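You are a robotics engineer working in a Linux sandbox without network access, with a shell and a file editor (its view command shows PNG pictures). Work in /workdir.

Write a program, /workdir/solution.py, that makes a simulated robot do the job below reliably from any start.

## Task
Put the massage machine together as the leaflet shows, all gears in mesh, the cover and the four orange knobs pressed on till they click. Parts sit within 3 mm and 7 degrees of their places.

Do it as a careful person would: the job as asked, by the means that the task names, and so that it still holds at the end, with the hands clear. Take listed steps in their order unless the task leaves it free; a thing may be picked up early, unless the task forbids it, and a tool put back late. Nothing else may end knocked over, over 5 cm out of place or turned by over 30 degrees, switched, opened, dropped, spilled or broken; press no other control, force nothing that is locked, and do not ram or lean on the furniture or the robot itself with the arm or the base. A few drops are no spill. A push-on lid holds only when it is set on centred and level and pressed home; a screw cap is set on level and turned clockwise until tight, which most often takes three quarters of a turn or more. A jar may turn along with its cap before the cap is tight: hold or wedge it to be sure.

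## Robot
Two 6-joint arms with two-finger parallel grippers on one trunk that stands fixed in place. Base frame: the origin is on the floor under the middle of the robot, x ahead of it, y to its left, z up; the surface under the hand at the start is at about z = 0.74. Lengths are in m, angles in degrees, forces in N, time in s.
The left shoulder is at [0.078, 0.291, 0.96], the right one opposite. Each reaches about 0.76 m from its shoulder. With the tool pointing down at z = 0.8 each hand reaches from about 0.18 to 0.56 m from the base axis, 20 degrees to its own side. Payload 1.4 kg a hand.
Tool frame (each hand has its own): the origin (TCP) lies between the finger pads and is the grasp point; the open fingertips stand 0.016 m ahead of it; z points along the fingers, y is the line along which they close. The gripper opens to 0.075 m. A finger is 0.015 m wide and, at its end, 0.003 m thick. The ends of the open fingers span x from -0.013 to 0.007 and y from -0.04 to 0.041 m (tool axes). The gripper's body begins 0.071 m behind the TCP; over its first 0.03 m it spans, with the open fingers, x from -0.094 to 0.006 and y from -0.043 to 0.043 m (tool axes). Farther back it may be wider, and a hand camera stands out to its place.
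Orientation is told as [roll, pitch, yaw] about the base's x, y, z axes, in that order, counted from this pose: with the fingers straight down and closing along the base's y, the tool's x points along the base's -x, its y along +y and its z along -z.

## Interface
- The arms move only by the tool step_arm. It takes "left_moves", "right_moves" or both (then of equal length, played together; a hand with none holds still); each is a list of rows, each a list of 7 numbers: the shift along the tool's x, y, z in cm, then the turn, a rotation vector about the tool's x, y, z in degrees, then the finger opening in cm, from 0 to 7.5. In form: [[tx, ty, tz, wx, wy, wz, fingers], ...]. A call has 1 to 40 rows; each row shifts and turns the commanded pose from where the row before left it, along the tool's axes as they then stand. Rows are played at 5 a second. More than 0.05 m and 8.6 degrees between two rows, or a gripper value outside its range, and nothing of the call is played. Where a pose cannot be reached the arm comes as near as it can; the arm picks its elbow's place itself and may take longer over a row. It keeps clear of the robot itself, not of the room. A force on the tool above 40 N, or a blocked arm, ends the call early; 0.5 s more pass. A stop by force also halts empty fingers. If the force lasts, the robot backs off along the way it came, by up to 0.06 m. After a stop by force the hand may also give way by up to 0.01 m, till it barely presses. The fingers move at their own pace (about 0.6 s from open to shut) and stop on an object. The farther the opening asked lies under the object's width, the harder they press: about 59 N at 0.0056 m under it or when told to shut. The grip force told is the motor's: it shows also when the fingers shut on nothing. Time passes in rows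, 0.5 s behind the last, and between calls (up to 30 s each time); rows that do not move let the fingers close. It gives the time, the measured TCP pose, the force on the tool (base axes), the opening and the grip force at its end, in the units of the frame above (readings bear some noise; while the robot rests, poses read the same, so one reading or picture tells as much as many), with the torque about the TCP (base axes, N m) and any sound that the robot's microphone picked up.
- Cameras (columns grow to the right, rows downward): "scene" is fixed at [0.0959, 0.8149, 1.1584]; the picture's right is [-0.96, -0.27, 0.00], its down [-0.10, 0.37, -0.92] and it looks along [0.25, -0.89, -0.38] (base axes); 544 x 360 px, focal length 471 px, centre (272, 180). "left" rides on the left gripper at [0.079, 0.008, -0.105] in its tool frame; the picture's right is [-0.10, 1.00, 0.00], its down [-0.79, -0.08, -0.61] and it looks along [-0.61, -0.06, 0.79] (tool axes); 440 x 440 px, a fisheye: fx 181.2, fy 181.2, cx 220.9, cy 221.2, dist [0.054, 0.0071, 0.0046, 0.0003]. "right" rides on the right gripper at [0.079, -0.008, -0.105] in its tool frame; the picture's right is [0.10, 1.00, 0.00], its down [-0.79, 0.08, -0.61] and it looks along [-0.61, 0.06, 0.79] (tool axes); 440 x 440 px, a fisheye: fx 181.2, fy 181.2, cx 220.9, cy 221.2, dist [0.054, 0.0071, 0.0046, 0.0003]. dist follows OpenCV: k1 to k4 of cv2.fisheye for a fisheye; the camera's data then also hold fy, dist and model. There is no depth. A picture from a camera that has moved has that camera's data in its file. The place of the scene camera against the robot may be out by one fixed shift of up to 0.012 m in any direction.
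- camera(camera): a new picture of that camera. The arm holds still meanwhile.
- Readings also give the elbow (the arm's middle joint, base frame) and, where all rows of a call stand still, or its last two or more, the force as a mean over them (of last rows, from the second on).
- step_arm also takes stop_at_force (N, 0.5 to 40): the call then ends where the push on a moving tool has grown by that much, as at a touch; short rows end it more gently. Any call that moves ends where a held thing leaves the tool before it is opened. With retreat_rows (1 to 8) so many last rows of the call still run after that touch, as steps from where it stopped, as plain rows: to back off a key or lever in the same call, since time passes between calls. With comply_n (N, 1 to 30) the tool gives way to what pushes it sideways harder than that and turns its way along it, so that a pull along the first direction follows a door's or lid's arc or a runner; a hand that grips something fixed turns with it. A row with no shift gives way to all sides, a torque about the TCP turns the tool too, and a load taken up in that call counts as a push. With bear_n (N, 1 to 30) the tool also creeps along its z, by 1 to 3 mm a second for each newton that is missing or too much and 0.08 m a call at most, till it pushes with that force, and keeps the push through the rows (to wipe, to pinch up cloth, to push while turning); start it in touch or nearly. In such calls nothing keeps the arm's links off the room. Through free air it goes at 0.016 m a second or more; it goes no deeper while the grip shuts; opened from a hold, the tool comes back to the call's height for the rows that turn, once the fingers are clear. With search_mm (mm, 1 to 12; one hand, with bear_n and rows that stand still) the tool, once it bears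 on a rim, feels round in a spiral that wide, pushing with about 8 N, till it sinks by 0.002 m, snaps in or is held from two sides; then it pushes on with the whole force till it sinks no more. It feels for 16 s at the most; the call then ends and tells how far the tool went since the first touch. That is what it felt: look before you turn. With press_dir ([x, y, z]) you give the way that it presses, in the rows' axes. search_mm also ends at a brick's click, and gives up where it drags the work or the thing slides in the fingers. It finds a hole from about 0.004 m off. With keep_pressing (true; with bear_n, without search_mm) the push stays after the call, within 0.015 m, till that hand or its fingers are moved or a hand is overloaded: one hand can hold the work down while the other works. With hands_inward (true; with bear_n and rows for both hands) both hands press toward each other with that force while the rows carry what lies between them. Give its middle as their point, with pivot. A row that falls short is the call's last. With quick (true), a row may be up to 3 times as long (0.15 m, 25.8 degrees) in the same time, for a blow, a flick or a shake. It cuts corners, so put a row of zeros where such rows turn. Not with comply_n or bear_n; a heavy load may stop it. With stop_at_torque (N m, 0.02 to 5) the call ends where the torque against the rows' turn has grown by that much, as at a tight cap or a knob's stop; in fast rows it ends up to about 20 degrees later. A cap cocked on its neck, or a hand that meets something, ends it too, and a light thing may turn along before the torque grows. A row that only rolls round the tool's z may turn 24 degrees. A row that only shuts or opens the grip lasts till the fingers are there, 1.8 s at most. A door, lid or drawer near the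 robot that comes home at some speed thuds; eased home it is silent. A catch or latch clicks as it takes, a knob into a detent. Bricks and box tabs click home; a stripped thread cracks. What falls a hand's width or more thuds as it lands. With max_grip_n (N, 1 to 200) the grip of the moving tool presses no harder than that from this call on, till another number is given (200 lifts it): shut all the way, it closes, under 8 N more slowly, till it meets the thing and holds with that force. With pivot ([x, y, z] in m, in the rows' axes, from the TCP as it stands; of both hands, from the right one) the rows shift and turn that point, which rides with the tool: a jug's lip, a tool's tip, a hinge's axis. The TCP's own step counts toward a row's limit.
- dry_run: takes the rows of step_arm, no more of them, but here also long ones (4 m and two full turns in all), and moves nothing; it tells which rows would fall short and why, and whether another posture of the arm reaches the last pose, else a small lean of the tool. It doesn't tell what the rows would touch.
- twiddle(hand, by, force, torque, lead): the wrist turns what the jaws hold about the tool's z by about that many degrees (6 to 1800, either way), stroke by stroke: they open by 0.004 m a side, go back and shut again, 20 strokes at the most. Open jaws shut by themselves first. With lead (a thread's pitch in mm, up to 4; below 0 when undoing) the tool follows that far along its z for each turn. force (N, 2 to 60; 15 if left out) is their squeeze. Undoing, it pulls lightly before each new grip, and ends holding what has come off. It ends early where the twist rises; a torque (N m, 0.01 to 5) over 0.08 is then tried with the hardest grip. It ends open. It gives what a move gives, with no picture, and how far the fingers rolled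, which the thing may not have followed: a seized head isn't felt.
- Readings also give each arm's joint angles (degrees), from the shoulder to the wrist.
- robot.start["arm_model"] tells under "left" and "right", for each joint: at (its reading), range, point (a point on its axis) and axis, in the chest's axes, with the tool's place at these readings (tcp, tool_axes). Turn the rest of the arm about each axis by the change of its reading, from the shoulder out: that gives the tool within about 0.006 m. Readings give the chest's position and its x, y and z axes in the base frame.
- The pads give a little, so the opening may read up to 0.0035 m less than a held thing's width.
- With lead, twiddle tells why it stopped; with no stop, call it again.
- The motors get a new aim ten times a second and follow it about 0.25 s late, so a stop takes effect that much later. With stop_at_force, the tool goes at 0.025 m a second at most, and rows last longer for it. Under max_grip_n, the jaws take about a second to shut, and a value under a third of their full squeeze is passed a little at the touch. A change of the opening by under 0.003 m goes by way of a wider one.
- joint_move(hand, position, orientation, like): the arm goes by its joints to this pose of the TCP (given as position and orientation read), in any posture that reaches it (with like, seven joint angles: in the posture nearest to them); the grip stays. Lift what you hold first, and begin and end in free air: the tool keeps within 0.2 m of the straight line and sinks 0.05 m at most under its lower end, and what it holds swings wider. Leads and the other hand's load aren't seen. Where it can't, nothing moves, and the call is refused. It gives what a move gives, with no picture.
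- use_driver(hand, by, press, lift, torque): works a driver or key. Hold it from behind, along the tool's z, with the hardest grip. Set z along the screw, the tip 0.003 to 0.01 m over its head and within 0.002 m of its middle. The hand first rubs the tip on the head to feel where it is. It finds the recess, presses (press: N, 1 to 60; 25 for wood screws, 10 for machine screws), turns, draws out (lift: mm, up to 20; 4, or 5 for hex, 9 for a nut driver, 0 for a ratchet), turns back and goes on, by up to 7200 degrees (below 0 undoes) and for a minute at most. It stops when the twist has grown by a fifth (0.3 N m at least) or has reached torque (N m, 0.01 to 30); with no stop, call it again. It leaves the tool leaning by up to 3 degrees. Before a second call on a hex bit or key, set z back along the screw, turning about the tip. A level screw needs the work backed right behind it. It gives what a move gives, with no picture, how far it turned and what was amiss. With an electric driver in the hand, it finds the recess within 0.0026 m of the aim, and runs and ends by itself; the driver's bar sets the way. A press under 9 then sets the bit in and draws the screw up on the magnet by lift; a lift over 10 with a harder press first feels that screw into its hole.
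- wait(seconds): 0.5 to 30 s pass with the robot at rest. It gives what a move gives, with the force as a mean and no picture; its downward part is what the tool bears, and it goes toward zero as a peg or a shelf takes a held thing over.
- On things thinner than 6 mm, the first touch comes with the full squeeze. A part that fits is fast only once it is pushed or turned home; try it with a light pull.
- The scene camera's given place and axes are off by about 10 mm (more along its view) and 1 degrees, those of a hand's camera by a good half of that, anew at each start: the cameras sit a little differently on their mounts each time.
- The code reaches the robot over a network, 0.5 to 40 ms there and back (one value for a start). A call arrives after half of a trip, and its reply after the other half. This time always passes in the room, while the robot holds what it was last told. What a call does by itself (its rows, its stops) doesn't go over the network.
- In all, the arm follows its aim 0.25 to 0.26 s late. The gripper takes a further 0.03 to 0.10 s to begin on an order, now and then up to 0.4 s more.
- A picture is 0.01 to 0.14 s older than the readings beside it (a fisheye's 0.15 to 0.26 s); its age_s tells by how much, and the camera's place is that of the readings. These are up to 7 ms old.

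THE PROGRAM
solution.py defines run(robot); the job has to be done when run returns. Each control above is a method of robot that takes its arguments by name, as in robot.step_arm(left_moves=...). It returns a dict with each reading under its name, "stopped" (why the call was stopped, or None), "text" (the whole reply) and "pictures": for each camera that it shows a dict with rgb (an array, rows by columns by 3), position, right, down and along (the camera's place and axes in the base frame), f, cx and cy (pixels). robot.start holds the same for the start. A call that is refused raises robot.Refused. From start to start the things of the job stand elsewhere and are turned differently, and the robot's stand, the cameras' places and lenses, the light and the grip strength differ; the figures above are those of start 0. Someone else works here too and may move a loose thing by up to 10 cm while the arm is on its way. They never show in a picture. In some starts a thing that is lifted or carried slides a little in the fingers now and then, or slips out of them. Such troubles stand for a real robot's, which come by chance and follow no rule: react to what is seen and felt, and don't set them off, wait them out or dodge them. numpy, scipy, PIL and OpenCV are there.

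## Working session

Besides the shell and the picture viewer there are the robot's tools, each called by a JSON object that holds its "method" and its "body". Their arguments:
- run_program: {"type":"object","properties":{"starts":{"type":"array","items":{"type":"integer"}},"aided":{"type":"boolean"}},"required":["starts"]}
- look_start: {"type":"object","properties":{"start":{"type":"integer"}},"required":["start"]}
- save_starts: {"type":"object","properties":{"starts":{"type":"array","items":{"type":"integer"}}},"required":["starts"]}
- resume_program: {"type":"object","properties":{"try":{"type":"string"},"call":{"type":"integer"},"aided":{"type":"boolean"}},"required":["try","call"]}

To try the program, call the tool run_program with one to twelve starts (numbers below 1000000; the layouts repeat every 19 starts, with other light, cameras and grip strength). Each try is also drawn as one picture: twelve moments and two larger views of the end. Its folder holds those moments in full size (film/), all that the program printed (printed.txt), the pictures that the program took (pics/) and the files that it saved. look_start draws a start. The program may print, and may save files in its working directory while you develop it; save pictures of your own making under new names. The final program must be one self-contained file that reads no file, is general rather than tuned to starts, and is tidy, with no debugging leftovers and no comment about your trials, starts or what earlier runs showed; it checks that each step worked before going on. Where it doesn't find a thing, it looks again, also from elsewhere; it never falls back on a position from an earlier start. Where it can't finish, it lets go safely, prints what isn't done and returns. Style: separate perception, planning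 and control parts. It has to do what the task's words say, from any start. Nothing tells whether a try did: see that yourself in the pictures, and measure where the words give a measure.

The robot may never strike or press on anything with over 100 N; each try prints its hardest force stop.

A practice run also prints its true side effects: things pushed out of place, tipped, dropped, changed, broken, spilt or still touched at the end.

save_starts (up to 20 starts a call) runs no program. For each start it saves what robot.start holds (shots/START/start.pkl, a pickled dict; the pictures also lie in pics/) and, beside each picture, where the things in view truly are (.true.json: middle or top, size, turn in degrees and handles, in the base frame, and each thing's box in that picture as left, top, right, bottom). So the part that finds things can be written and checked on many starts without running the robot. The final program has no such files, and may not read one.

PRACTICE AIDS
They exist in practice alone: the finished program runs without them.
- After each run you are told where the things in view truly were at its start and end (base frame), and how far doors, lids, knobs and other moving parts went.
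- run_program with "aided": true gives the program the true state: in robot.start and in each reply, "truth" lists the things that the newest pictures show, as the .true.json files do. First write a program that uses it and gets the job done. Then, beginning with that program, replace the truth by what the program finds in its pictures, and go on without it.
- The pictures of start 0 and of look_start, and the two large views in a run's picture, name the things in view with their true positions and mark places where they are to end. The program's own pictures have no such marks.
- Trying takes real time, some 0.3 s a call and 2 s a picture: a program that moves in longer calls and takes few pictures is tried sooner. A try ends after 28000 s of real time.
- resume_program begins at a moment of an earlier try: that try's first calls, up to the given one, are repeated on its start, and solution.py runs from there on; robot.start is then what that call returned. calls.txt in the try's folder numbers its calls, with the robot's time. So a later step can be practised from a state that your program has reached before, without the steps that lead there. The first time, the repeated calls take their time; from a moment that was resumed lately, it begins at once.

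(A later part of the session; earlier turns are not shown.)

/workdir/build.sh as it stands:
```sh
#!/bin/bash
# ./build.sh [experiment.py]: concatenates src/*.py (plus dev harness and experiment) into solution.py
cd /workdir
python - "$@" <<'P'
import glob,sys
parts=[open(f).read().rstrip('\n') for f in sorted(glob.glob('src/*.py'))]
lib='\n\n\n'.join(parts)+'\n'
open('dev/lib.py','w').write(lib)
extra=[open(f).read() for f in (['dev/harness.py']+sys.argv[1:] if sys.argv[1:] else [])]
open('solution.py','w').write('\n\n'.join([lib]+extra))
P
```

```bash
cd /workdir && ./build.sh dev/none.py && awk 'length>120{print FILENAME": "FNR}' src/*.py; python -m pyflakes dev/lib.py 2>&1 | head; rm -rf src_v6; cp -r src src_v6
```

```text
python3.13: No module named pyflakes
```

{"method": "run_program", "body": {"starts": [100,101,102,103,104,105,106,107,108,109,110,111], "aided": true}}

```text
start 100: the program ran to its end; ended at 1813 s after 1100 calls; force stops 0; side effects: none; picture: runs/028_start100/film.png
truly, at the start (base frame, m): machine housing middle [0.345, 0.038, 0.765], turned -89.0 degrees; gear motor middle [0.556, 0.249, 0.76], turned 15.0 degrees; battery pack middle [0.552, -0.145, 0.757], turned -63.0 degrees; idler gear middle [0.492, 0.287, 0.75], turned -76.0 degrees; drive gear middle [0.49, 0.115, 0.761], turned -37.0 degrees; kneading disc middle [0.395, 0.309, 0.751], turned 100.0 degrees; idler gear middle [0.511, -0.235, 0.75], turned -158.0 degrees; drive gear middle [0.457, -0.121, 0.761], turned 1.0 degrees; kneading disc middle [0.264, 0.22, 0.751], turned -90.0 degrees; massage knob middle [0.22, 0.142, 0.753], turned 160.0 degrees; massage knob middle [0.262, 0.302, 0.753], turned -34.0 degrees; massage knob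 middle [0.231, 0.079, 0.753], turned -49.0 degrees; massage knob middle [0.382, 0.213, 0.753], turned -113.0 degrees; machine cover middle [0.35, -0.289, 0.752], turned -2.0 degrees; machine leaflet middle [0.699, 0.025, 0.873], turned -93.0 degrees
truly, at the end (base frame, m): machine housing middle [0.346, 0.035, 0.765], turned -89.0 degrees; gear motor middle [0.373, 0.051, 0.767], turned 108.0 degrees; battery pack middle [0.302, 0.035, 0.765], turned -90.0 degrees; idler gear middle [0.345, 0.05, 0.777], turned -68.0 degrees; drive gear middle [0.346, -0.025, 0.788], turned -78.0 degrees; kneading disc middle [0.395, 0.309, 0.751], turned 100.0 degrees; idler gear middle [0.346, 0.02, 0.777], turned -65.0 degrees; drive gear middle [0.345, 0.096, 0.788], turned 85.0 degrees; kneading disc middle [0.264, 0.22, 0.751], turned -90.0 degrees; massage knob middle [0.22, 0.142, 0.753], turned 160.0 degrees; massage knob middle [0.262, 0.302, 0.753], turned -34.0 degrees; massage knob middle [0.323, 0.004, 0.785], turned -34.0 degrees; massage knob middle [0.382, 0.213, 0.753], turned -113.0 degrees; machine cover middle [0.347, -0.285, 0.752], turned 178.0 degrees; green plug middle [0.459, -0.624, 0.748], turned 1.0 degrees; black plug middle [0.543, -0.626, 0.748], turned 1.0 degrees

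start 101: the program ran to its end; ended at 598 s after 370 calls; force stops 0; side effects: none; picture: runs/028_start101/film.png
truly, at the start (base frame, m): machine housing middle [0.461, -0.01, 0.765], turned -90.0 degrees; gear motor middle [0.584, 0.042, 0.76], turned -81.0 degrees; battery pack middle [0.647, -0.002, 0.757], turned -110.0 degrees; idler gear middle [0.548, 0.138, 0.75], turned 16.0 degrees; drive gear middle [0.631, 0.133, 0.761], turned -99.0 degrees; kneading disc middle [0.53, 0.233, 0.751], turned 8.0 degrees; idler gear middle [0.607, -0.247, 0.75], turned -40.0 degrees; drive gear middle [0.6, -0.08, 0.761], turned -90.0 degrees; kneading disc middle [0.378, 0.179, 0.751], turned -93.0 degrees; massage knob middle [0.393, 0.257, 0.753], turned -176.0 degrees; massage knob middle [0.345, 0.018, 0.753], turned -24.0 degrees; massage knob middle [0.637, -0.186, 0.753], turned -41.0 degrees; massage knob middle [0.324, -0.108, 0.753], turned -160.0 degrees; machine cover middle [0.434, -0.29, 0.752], turned -20.0 degrees
truly, at the end (base frame, m): machine housing middle [0.461, -0.01, 0.765], turned -90.0 degrees; kneading disc middle [0.461, -0.07, 0.809], turned 11.0 degrees; kneading disc middle [0.461, 0.05, 0.809], turned -89.0 degrees; massage knob middle [0.461, 0.079, 0.819], turned -111.0 degrees; massage knob middle [0.433, -0.075, 0.819], turned -18.0 degrees; massage knob middle [0.489, -0.065, 0.819], turned -23.0 degrees; massage knob middle [0.462, 0.022, 0.819], turned 124.0 degrees; machine cover middle [0.461, -0.01, 0.798], turned -90.0 degrees; green plug middle [0.559, -0.674, 0.748], turned 1.0 degrees

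start 102: the program ran to its end; ended at 730 s after 439 calls; force stops 0; side effects: none; picture: runs/028_start102/film.png
truly, at the start (base frame, m): machine housing middle [0.453, -0.203, 0.765], turned -88.0 degrees; gear motor middle [0.631, 0.106, 0.76], turned 128.0 degrees; battery pack middle [0.611, -0.067, 0.757], turned 3.0 degrees; idler gear middle [0.492, 0.171, 0.75], turned -112.0 degrees; drive gear middle [0.614, 0.015, 0.761], turned 0.0 degrees; kneading disc middle [0.488, 0.025, 0.751], turned -90.0 degrees; idler gear middle [0.595, -0.143, 0.75], turned 126.0 degrees; drive gear middle [0.719, -0.43, 0.761], turned -105.0 degrees; kneading disc middle [0.372, 0.089, 0.751], turned -68.0 degrees; massage knob middle [0.313, -0.175, 0.753], turned 87.0 degrees; massage knob middle [0.398, -0.015, 0.753], turned 37.0 degrees; massage knob middle [0.33, -0.002, 0.753], turned 56.0 degrees; massage knob middle [0.32, -0.119, 0.753], turned -129.0 degrees; machine cover middle [0.474, -0.443, 0.752], turned 171.0 degrees
truly, at the end (base frame, m): machine housing middle [0.453, -0.203, 0.765], turned -88.0 degrees; gear motor middle [0.48, -0.187, 0.767], turned 111.0 degrees; battery pack middle [0.41, -0.204, 0.764], turned 92.0 degrees; idler gear middle [0.453, -0.218, 0.777], turned -147.0 degrees; kneading disc middle [0.455, -0.263, 0.809], turned -169.0 degrees; idler gear middle [0.452, -0.188, 0.777], turned 136.0 degrees; drive gear middle [0.45, -0.143, 0.788], turned -178.0 degrees; kneading disc middle [0.45, -0.143, 0.809], turned 92.0 degrees; massage knob middle [0.427, -0.269, 0.819], turned 45.0 degrees; massage knob middle [0.45, -0.115, 0.819], turned 96.0 degrees; massage knob middle [0.451, -0.172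, 0.819], turned 149.0 degrees; massage knob middle [0.483, -0.258, 0.819], turned 128.0 degrees; machine cover middle [0.453, -0.203, 0.798], turned 92.0 degrees

start 103: the program ran to its end; ended at 641 s after 406 calls; force stops 0; side effects: none; picture: runs/028_start103/film.png
truly, at the start (base frame, m): machine housing middle [0.311, -0.06, 0.765], turned -90.0 degrees; gear motor middle [0.472, -0.017, 0.76], turned -95.0 degrees; battery pack middle [0.503, -0.251, 0.757], turned 111.0 degrees; idler gear middle [0.443, 0.209, 0.75], turned -81.0 degrees; drive gear middle [0.458, 0.115, 0.761], turned -32.0 degrees; kneading disc middle [0.338, 0.125, 0.751], turned -90.0 degrees; idler gear middle [0.506, -0.322, 0.75], turned 123.0 degrees; drive gear middle [0.466, -0.174, 0.761], turned -91.0 degrees; kneading disc middle [0.227, 0.135, 0.751], turned -102.0 degrees; massage knob middle [0.238, 0.24, 0.753], turned -2.0 degrees; massage knob middle [0.19, -0.021, 0.753], turned 100.0 degrees; massage knob middle [0.281, -0.206, 0.753], turned -147.0 degrees; massage knob middle [0.21, -0.328, 0.753], turned 80.0 degrees; machine cover middle [0.348, -0.371, 0.752], turned 73.0 degrees; machine leaflet middle [0.639, 0.045, 0.873], turned -95.0 degrees
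truly, at the end (base frame, m): machine housing middle [0.311, -0.06, 0.765], turned -90.0 degrees; kneading disc middle [0.311, 0.0, 0.809], turned -90.0 degrees; kneading disc middle [0.311, -0.12, 0.809], turned 10.0 degrees; massage knob middle [0.283, -0.126, 0.819], turned 136.0 degrees; massage knob middle [0.311, 0.029, 0.819], turned -6.0 degrees; massage knob middle [0.311, -0.028, 0.819], turned 18.0 degrees; massage knob middle [0.339, -0.115, 0.819], turned 82.0 degrees; machine cover middle [0.311, -0.06, 0.798], turned 90.0 degrees; green plug middle [0.409, -0.724, 0.748], turned 1.0 degrees; black plug middle [0.493, -0.726, 0.748], turned 1.0 degrees

start 104: the program ran to its end; ended at 940 s after 476 calls; force stops 0; side effects: none; picture: runs/028_start104/film.png
truly, at the start (base frame, m): machine housing middle [0.508, -0.111, 0.765], turned -88.0 degrees; gear motor middle [0.363, 0.058, 0.76], turned 20.0 degrees; battery pack middle [0.694, -0.258, 0.757], turned 179.0 degrees; idler gear middle [0.446, 0.069, 0.75], turned 137.0 degrees; drive gear middle [0.653, 0.149, 0.761], turned -177.0 degrees; kneading disc middle [0.657, 0.01, 0.751], turned -82.0 degrees; idler gear middle [0.708, -0.386, 0.75], turned 59.0 degrees; drive gear middle [0.662, -0.116, 0.761], turned -20.0 degrees; kneading disc middle [0.418, 0.21, 0.751], turned 115.0 degrees; massage knob middle [0.368, -0.076, 0.753], turned 85.0 degrees; massage knob middle [0.573, 0.176, 0.753], turned -153.0 degrees; massage knob middle [0.377, -0.14, 0.753], turned 106.0 degrees; massage knob middle [0.381, -0.205, 0.753], turned 81.0 degrees; machine cover middle [0.511, -0.377, 0.752], turned -14.0 degrees
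truly, at the end (base frame, m): machine housing middle [0.547, -0.163, 0.765], turned -82.0 degrees; kneading disc middle [0.556, -0.222, 0.809], turned -166.0 degrees; kneading disc middle [0.539, -0.103, 0.809], turned -83.0 degrees; massage knob middle [0.535, -0.074, 0.819], turned 153.0 degrees; massage knob middle [0.528, -0.229, 0.819], turned -147.0 degrees; massage knob middle [0.584, -0.215, 0.819], turned 111.0 degrees; massage knob middle [0.543, -0.131, 0.819], turned 163.0 degrees; machine cover middle [0.547, -0.163, 0.798], turned -82.0 degrees

start 105: the program ran to its end; ended at 487 s after 332 calls; force stops 0; side effects: none; picture: runs/028_start105/film.png
truly, at the start (base frame, m): machine housing middle [0.411, -0.01, 0.765], turned -90.0 degrees; gear motor middle [0.553, 0.002, 0.76], turned -104.0 degrees; battery pack middle [0.541, -0.241, 0.757], turned -22.0 degrees; idler gear middle [0.434, 0.274, 0.75], turned 170.0 degrees; drive gear middle [0.591, 0.273, 0.761], turned 75.0 degrees; kneading disc middle [0.431, 0.179, 0.751], turned -94.0 degrees; idler gear middle [0.49, -0.171, 0.75], turned 59.0 degrees; drive gear middle [0.596, -0.086, 0.761], turned -72.0 degrees; kneading disc middle [0.312, 0.213, 0.751], turned -172.0 degrees; massage knob middle [0.593, 0.197, 0.753], turned 128.0 degrees; massage knob middle [0.296, 0.06, 0.753], turned 34.0 degrees; massage knob middle [0.292, -0.043, 0.753], turned 85.0 degrees; massage knob middle [0.281, -0.118, 0.753], turned 74.0 degrees; machine cover middle [0.347, -0.296, 0.752], turned 174.0 degrees
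truly, at the end (base frame, m): machine housing middle [0.411, -0.01, 0.765], turned -90.0 degrees; kneading disc middle [0.411, 0.051, 0.809], turned 93.0 degrees; kneading disc middle [0.412, -0.071, 0.809], turned -174.0 degrees; massage knob middle [0.383, -0.074, 0.819], turned 113.0 degrees; massage knob middle [0.44, -0.068, 0.819], turned -119.0 degrees; massage knob middle [0.41, 0.079, 0.819], turned 147.0 degrees; massage knob middle [0.413, 0.022, 0.819], turned 150.0 degrees; machine cover middle [0.411, -0.01, 0.798], turned 90.0 degrees; green plug middle [0.509, -0.674, 0.748], turned 1.0 degrees

start 106: the program ran to its end; ended at 565 s after 369 calls; force stops 0; side effects: none; picture: runs/028_start106/film.png
truly, at the start (base frame, m): machine housing middle [0.454, -0.046, 0.765], turned -90.0 degrees; gear motor middle [0.588, -0.023, 0.76], turned -39.0 degrees; battery pack middle [0.723, -0.332, 0.757], turned 137.0 degrees; idler gear middle [0.59, 0.192, 0.75], turned -105.0 degrees; drive gear middle [0.615, 0.108, 0.761], turned -29.0 degrees; kneading disc middle [0.479, 0.175, 0.751], turned -101.0 degrees; idler gear middle [0.619, -0.3, 0.75], turned -91.0 degrees; drive gear middle [0.635, -0.114, 0.761], turned -78.0 degrees; kneading disc middle [0.37, 0.125, 0.751], turned -90.0 degrees; massage knob middle [0.33, 0.018, 0.753], turned 69.0 degrees; massage knob middle [0.317, -0.058, 0.753], turned 122.0 degrees; massage knob middle [0.372, 0.201, 0.753], turned 88.0 degrees; massage knob middle [0.335, -0.13, 0.753], turned 145.0 degrees; machine cover middle [0.46, -0.278, 0.752], turned 9.0 degrees
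truly, at the end (base frame, m): machine housing middle [0.455, -0.046, 0.765], turned -90.0 degrees; kneading disc middle [0.454, -0.106, 0.809], turned -172.0 degrees; kneading disc middle [0.454, 0.015, 0.809], turned -87.0 degrees; massage knob middle [0.456, -0.013, 0.819], turned 161.0 degrees; massage knob middle [0.453, 0.044, 0.819], turned 33.0 degrees; massage knob middle [0.482, -0.102, 0.819], turned 86.0 degrees; massage knob middle [0.426, -0.11, 0.819], turned 161.0 degrees; machine cover middle [0.455, -0.046, 0.798], turned -90.0 degrees

start 107: the program ran to its end; ended at 654 s after 399 calls; force stops 0; side effects: none; picture: runs/028_start107/film.png
truly, at the start (base frame, m): machine housing middle [0.367, -0.024, 0.765], turned -94.0 degrees; gear motor middle [0.553, 0.021, 0.76], turned 173.0 degrees; battery pack middle [0.495, -0.13, 0.757], turned -163.0 degrees; idler gear middle [0.551, 0.106, 0.75], turned 120.0 degrees; drive gear middle [0.488, 0.291, 0.761], turned -159.0 degrees; kneading disc middle [0.383, 0.175, 0.751], turned -95.0 degrees; idler gear middle [0.491, -0.198, 0.75], turned 143.0 degrees; drive gear middle [0.644, -0.268, 0.761], turned -59.0 degrees; kneading disc middle [0.251, 0.182, 0.751], turned -92.0 degrees; massage knob middle [0.394, 0.26, 0.753], turned 55.0 degrees; massage knob middle [0.525, 0.171, 0.753], turned -96.0 degrees; massage knob middle [0.222, -0.021, 0.753], turned 101.0 degrees; massage knob middle [0.224, -0.178, 0.753], turned 31.0 degrees; machine cover middle [0.347, -0.289, 0.752], turned 92.0 degrees; machine leaflet middle [0.697, 0.015, 0.873], turned -91.0 degrees
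truly, at the end (base frame, m): machine housing middle [0.367, -0.024, 0.765], turned -94.0 degrees; kneading disc middle [0.372, 0.036, 0.809], turned -90.0 degrees; kneading disc middle [0.362, -0.084, 0.809], turned -173.0 degrees; massage knob middle [0.372, 0.065, 0.819], turned -35.0 degrees; massage knob middle [0.371, 0.008, 0.819], turned 123.0 degrees; massage knob middle [0.391, -0.081, 0.819], turned 145.0 degrees; massage knob middle [0.334, -0.087, 0.819], turned -150.0 degrees; machine cover middle [0.367, -0.024, 0.798], turned 86.0 degrees; green plug middle [0.459, -0.674, 0.748], turned 1.0 degrees; black plug middle [0.543, -0.676, 0.748], turned 1.0 degrees

start 108: the program ran to its end; ended at 576 s after 365 calls; force stops 0; side effects: none; picture: runs/028_start108/film.png
truly, at the start (base frame, m): machine housing middle [0.361, -0.01, 0.765], turned -90.0 degrees; gear motor middle [0.545, 0.192, 0.76], turned 43.0 degrees; battery pack middle [0.494, -0.338, 0.757], turned -88.0 degrees; idler gear middle [0.498, -0.071, 0.75], turned 83.0 degrees; drive gear middle [0.509, 0.093, 0.761], turned -95.0 degrees; kneading disc middle [0.42, 0.329, 0.751], turned 179.0 degrees; idler gear middle [0.595, -0.289, 0.75], turned 113.0 degrees; drive gear middle [0.508, -0.163, 0.761], turned -35.0 degrees; kneading disc middle [0.257, 0.177, 0.751], turned -89.0 degrees; massage knob middle [0.339, 0.301, 0.753], turned -147.0 degrees; massage knob middle [0.382, 0.15, 0.753], turned -13.0 degrees; massage knob middle [0.226, -0.018, 0.753], turned -35.0 degrees; massage knob middle [0.248, -0.086, 0.753], turned 96.0 degrees; machine cover middle [0.324, -0.217, 0.752], turned -2.0 degrees; machine leaflet middle [0.697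, 0.056, 0.873], turned -89.0 degrees
truly, at the end (base frame, m): machine housing middle [0.361, -0.01, 0.765], turned -90.0 degrees; kneading disc middle [0.361, 0.05, 0.809], turned -89.0 degrees; kneading disc middle [0.362, -0.07, 0.809], turned 9.0 degrees; massage knob middle [0.362, 0.021, 0.819], turned 105.0 degrees; massage knob middle [0.361, 0.078, 0.819], turned -164.0 degrees; massage knob middle [0.333, -0.075, 0.819], turned -92.0 degrees; massage knob middle [0.39, -0.066, 0.819], turned -175.0 degrees; machine cover middle [0.361, -0.01, 0.798], turned -90.0 degrees; green plug middle [0.459, -0.674, 0.748], turned 1.0 degrees; black plug middle [0.543, -0.676, 0.748], turned 1.0 degrees

start 109: the program ran to its end; ended at 548 s after 353 calls; force stops 0; side effects: none; picture: runs/028_start109/film.png
truly, at the start (base frame, m): machine housing middle [0.405, 0.078, 0.765], turned -90.0 degrees; gear motor middle [0.518, 0.092, 0.76], turned -108.0 degrees; battery pack middle [0.574, -0.128, 0.757], turned 83.0 degrees; idler gear middle [0.585, 0.072, 0.75], turned -58.0 degrees; drive gear middle [0.578, 0.201, 0.761], turned -91.0 degrees; kneading disc middle [0.484, 0.303, 0.751], turned -178.0 degrees; idler gear middle [0.629, -0.219, 0.75], turned -59.0 degrees; drive gear middle [0.564, -0.019, 0.761], turned 174.0 degrees; kneading disc middle [0.407, 0.439, 0.751], turned 173.0 degrees; massage knob middle [0.333, 0.321, 0.753], turned 57.0 degrees; massage knob middle [0.277, 0.204, 0.753], turned -166.0 degrees; massage knob middle [0.28, 0.113, 0.753], turned 117.0 degrees; massage knob middle [0.276, 0.028, 0.753], turned 103.0 degrees; machine cover middle [0.37, -0.147, 0.752], turned -3.0 degrees
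truly, at the end (base frame, m): machine housing middle [0.405, 0.078, 0.765], turned -90.0 degrees; kneading disc middle [0.405, 0.018, 0.809], turned -175.0 degrees; kneading disc middle [0.406, 0.138, 0.809], turned 90.0 degrees; massage knob middle [0.406, 0.167, 0.819], turned -38.0 degrees; massage knob middle [0.405, 0.11, 0.819], turned 58.0 degrees; massage knob middle [0.377, 0.015, 0.819], turned -124.0 degrees; massage knob middle [0.433, 0.02, 0.819], turned -122.0 degrees; machine cover middle [0.405, 0.078, 0.798], turned -90.0 degrees; green plug middle [0.509, -0.574, 0.748], turned 1.0 degrees; black plug middle [0.593, -0.576, 0.748], turned 1.0 degrees

start 110: the program ran to its end; ended at 582 s after 378 calls; force stops 0; side effects: none; picture: runs/028_start110/film.png
truly, at the start (base frame, m): machine housing middle [0.461, -0.06, 0.765], turned -90.0 degrees; gear motor middle [0.591, -0.043, 0.76], turned 170.0 degrees; battery pack middle [0.58, -0.231, 0.757], turned -159.0 degrees; idler gear middle [0.519, 0.119, 0.75], turned 52.0 degrees; drive gear middle [0.636, 0.246, 0.761], turned -31.0 degrees; kneading disc middle [0.485, 0.243, 0.751], turned -52.0 degrees; idler gear middle [0.654, -0.216, 0.75], turned 161.0 degrees; drive gear middle [0.594, -0.141, 0.761], turned -89.0 degrees; kneading disc middle [0.355, 0.207, 0.751], turned 82.0 degrees; massage knob middle [0.32, 0.095, 0.753], turned -126.0 degrees; massage knob middle [0.429, 0.099, 0.753], turned -145.0 degrees; massage knob middle [0.339, 0.0, 0.753], turned 105.0 degrees; massage knob middle [0.329, -0.091, 0.753], turned 88.0 degrees; machine cover middle [0.415, -0.318, 0.752], turned 101.0 degrees
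truly, at the end (base frame, m): machine housing middle [0.461, -0.06, 0.765], turned -90.0 degrees; kneading disc middle [0.461, 0.001, 0.809], turned 88.0 degrees; kneading disc middle [0.462, -0.12, 0.809], turned 6.0 degrees; massage knob middle [0.462, 0.029, 0.819], turned -54.0 degrees; massage knob middle [0.433, -0.123, 0.819], turned 153.0 degrees; massage knob middle [0.49, -0.117, 0.819], turned 117.0 degrees; massage knob middle [0.46, -0.028, 0.819], turned 178.0 degrees; machine cover middle [0.461, -0.06, 0.798], turned 90.0 degrees

start 111: the program ran to its end; ended at 1498 s after 1005 calls; force stops 0; side effects: none; picture: runs/028_start111/film.png
truly, at the start (base frame, m): machine housing middle [0.411, 0.04, 0.765], turned -90.0 degrees; gear motor middle [0.536, 0.138, 0.76], turned 176.0 degrees; battery pack middle [0.541, -0.297, 0.757], turned -73.0 degrees; idler gear middle [0.494, 0.374, 0.75], turned -165.0 degrees; drive gear middle [0.56, -0.046, 0.761], turned 42.0 degrees; kneading disc middle [0.441, 0.26, 0.751], turned -94.0 degrees; idler gear middle [0.607, -0.179, 0.75], turned 37.0 degrees; drive gear middle [0.701, -0.226, 0.761], turned -135.0 degrees; kneading disc middle [0.32, 0.28, 0.751], turned 32.0 degrees; massage knob middle [0.286, 0.14, 0.753], turned 94.0 degrees; massage knob middle [0.277, 0.075, 0.753], turned -10.0 degrees; massage knob middle [0.285, 0.006, 0.753], turned 101.0 degrees; massage knob middle [0.29, -0.046, 0.753], turned 109.0 degrees; machine cover middle [0.384, -0.173, 0.752], turned -2.0 degrees; green plug middle [0.509, -0.624, 0.748], turned 1.0 degrees
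truly, at the end (base frame, m): machine housing middle [0.399, 0.083, 0.765], turned -90.0 degrees; kneading disc middle [0.399, 0.143, 0.809], turned -88.0 degrees; kneading disc middle [0.398, 0.022, 0.809], turned -1.0 degrees; massage knob middle [0.286, 0.14, 0.753], turned 94.0 degrees; massage knob middle [0.277, 0.075, 0.753], turned -10.0 degrees; massage knob middle [0.375, 0.416, 0.753], turned 22.0 degrees; massage knob middle [0.4, 0.115, 0.819], turned 138.0 degrees; machine cover middle [0.399, 0.083, 0.798], turned -90.0 degrees
```

```bash
cd /workdir; wc -l src/*.py; python dev/sum.py 28
```

```text
    10 src/00_head.py
   153 src/10_geometry.py
   216 src/20_edges.py
   130 src/25_solids.py
   119 src/30_shapes.py
   223 src/35_finding.py
   111 src/40_calibration.py
   242 src/45_scene.py
   323 src/50_planning.py
   214 src/60_control.py
   147 src/64_hands.py
   162 src/67_insertion.py
   121 src/70_job.py
  2171 total
100:  batR0:bw motL0:b idlL0:b idlR0:b knoL30*:l driR10:b driL0:l [the drive gear is not between the fingers.] driL0:b covR0:nnbwnbwnbwnbwnbwnbw [the cover does not go in.]nb covR0:nnbwnbwnbwnbwnbwnbw [the cover does not go in.]nb covR0:nnbwnbwnbwnbwnbwnbw [the cover does not go in.]nb {missing ['knob']} {missing ['knob']} {missing ['knob']} covR0:nnbwnbwnbwnbwnbwnbw [the cover does not go in.]nb covR0:nnbwnbwnbwnbwnbwnbw [the cover does not go in.]nb covR0:nnbwnbwnbwnbwnbwnbw [the cover does not go in.]nb {missing ['knob']} {missing ['knob']} {missing ['knob']} covR0:nnbwnbwnbwnbwnbwnbw [the cover does not go in.]nb covR0:nnbwnbwnbwnbwnbwnbw [the cover does not go in.]nb covR0:nnbwnbwnbwnbwnbwnbw [Stopped, because the cover does not go in. Not in place: cover, disc, ]nb
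101: l batL50w*:lg batR0w:b motL30:gb idlL10:b idlR20:b driR30:gbn driL30:bn covR10:nn!b disL0:b disL20:nnb knoL10:bnp!l knoL0:bp! knoL20:bnp! knoR30:bwp!
102:  batR30*: batR10w:bwbwb motL40*: motR0:b idlR20:b idlL0*: idlR10:b driR50*:g driR20:gb driR40:bn covR0:nn!b disR0:b disR20:b knoR0:bp! knoR0:!b knoR10:bp! knoR0:bp!
103:  batR0w:b motR0:<#63{'stopped': 'stopped in row 8 (right hand): the held thing left the to> [a part slipped out of the right hand.] motR0:b idlR0:bw idlL0:bw knoL0*:lg driL0:b driR0:b covR0:nn!b disR0:b disL0:b knoL0:bp! knoR0:bp! knoL0:bp! knoR-8:g!b
104:  batR40*:g batR20w:nbw motR20:b idlR20:b idlR50*:g idlR10:b driL40*: driR0:b driR40*:lg driR10:b covR20:nn!b disL0*: disR20:b disL50*:g disR10:b knoR20:bp! knoR20:bp! knoR20:bp! knoL20*: knoR10:bp!
105:  batR0w:b motR30:b idlR0:b idlL10:b driL20:b driR30:b covR0:nnb!b disL0:b disL20:b knoL0:bp! knoL10:bp! knoR0:bp! knoL20:bp!
106:  batR50*: [the right hand cannot reach there.] batR50*: batR30w:b motR30:b idlR20:b idlL20:b driL30:b driR30:b covR10:nn!b disL10:b disL30:b knoL10:!b knoR10:!b knoR10:bp! knoR30:bp!
107:  {missing ['drive gear']} {missing ['drive gear']} batR0w:b motR30:b idlR0:b idlL0:b driL0:b driR30:bw covR0:nn!b disL0:b disL0:b knoL0:bp! knoL0:!b knoL-8:bp! knoR-4:lg!b
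108:  batR0w:b motL20:b idlR0:bw idlR20:b knoL20*:lg driR0:b driL10:b covR0:nn!b disL0:b disL10:b knoL0:bp! knoL0:bwbwp! knoR10:gbp! knoR10:bp!
109:  batR20w:b motL10:gbl idlL30:b idlR50*:g idlL0:b driL20:b driL30:b covR10:nnb!w disL0:b disL0:b knoL0:bp! knoL0:!b knoL10:bp! knoL10:!b
110:  batR0w:bwb motR30:gb idlL20:b idlR30:b driR20:gb driL30:b covR10:nn!b disL0:b disL30:b knoL0:bp! knoR10:bp! knoR10:bp! knoR20:gbwbw!b
111:  batR10w:b motL0:b idlL0:b idlR20:b driR30:b driR40*: driR0:b covR10:nn!b disL0:b disL0:b knoL0:bp! knoL0:bw<#295{'heard': 'thud'}>ppp? [the knob has left its seat.] knoL0:bwbwbwbwbwbw [the knob does not go in.]nb knoL10:bwbwbwbwbwbw [the knob does not go in.]nb knoL0:bwbwbwbwbwbw [the knob does not go in.]nb knoL0:bwbwbwbwbwbw [the knob does not go in.]nb knoL0:bwbwbwbw [the knob does not come over its seat.]nb knoL10:bwbwbwbwbwbw [the knob does not go in.]nb knoL0:bwbwbwbwbwbw [the knob does not go in.]nb [Stopped, because no knob was found within reach. Not in place: knob, k]
```

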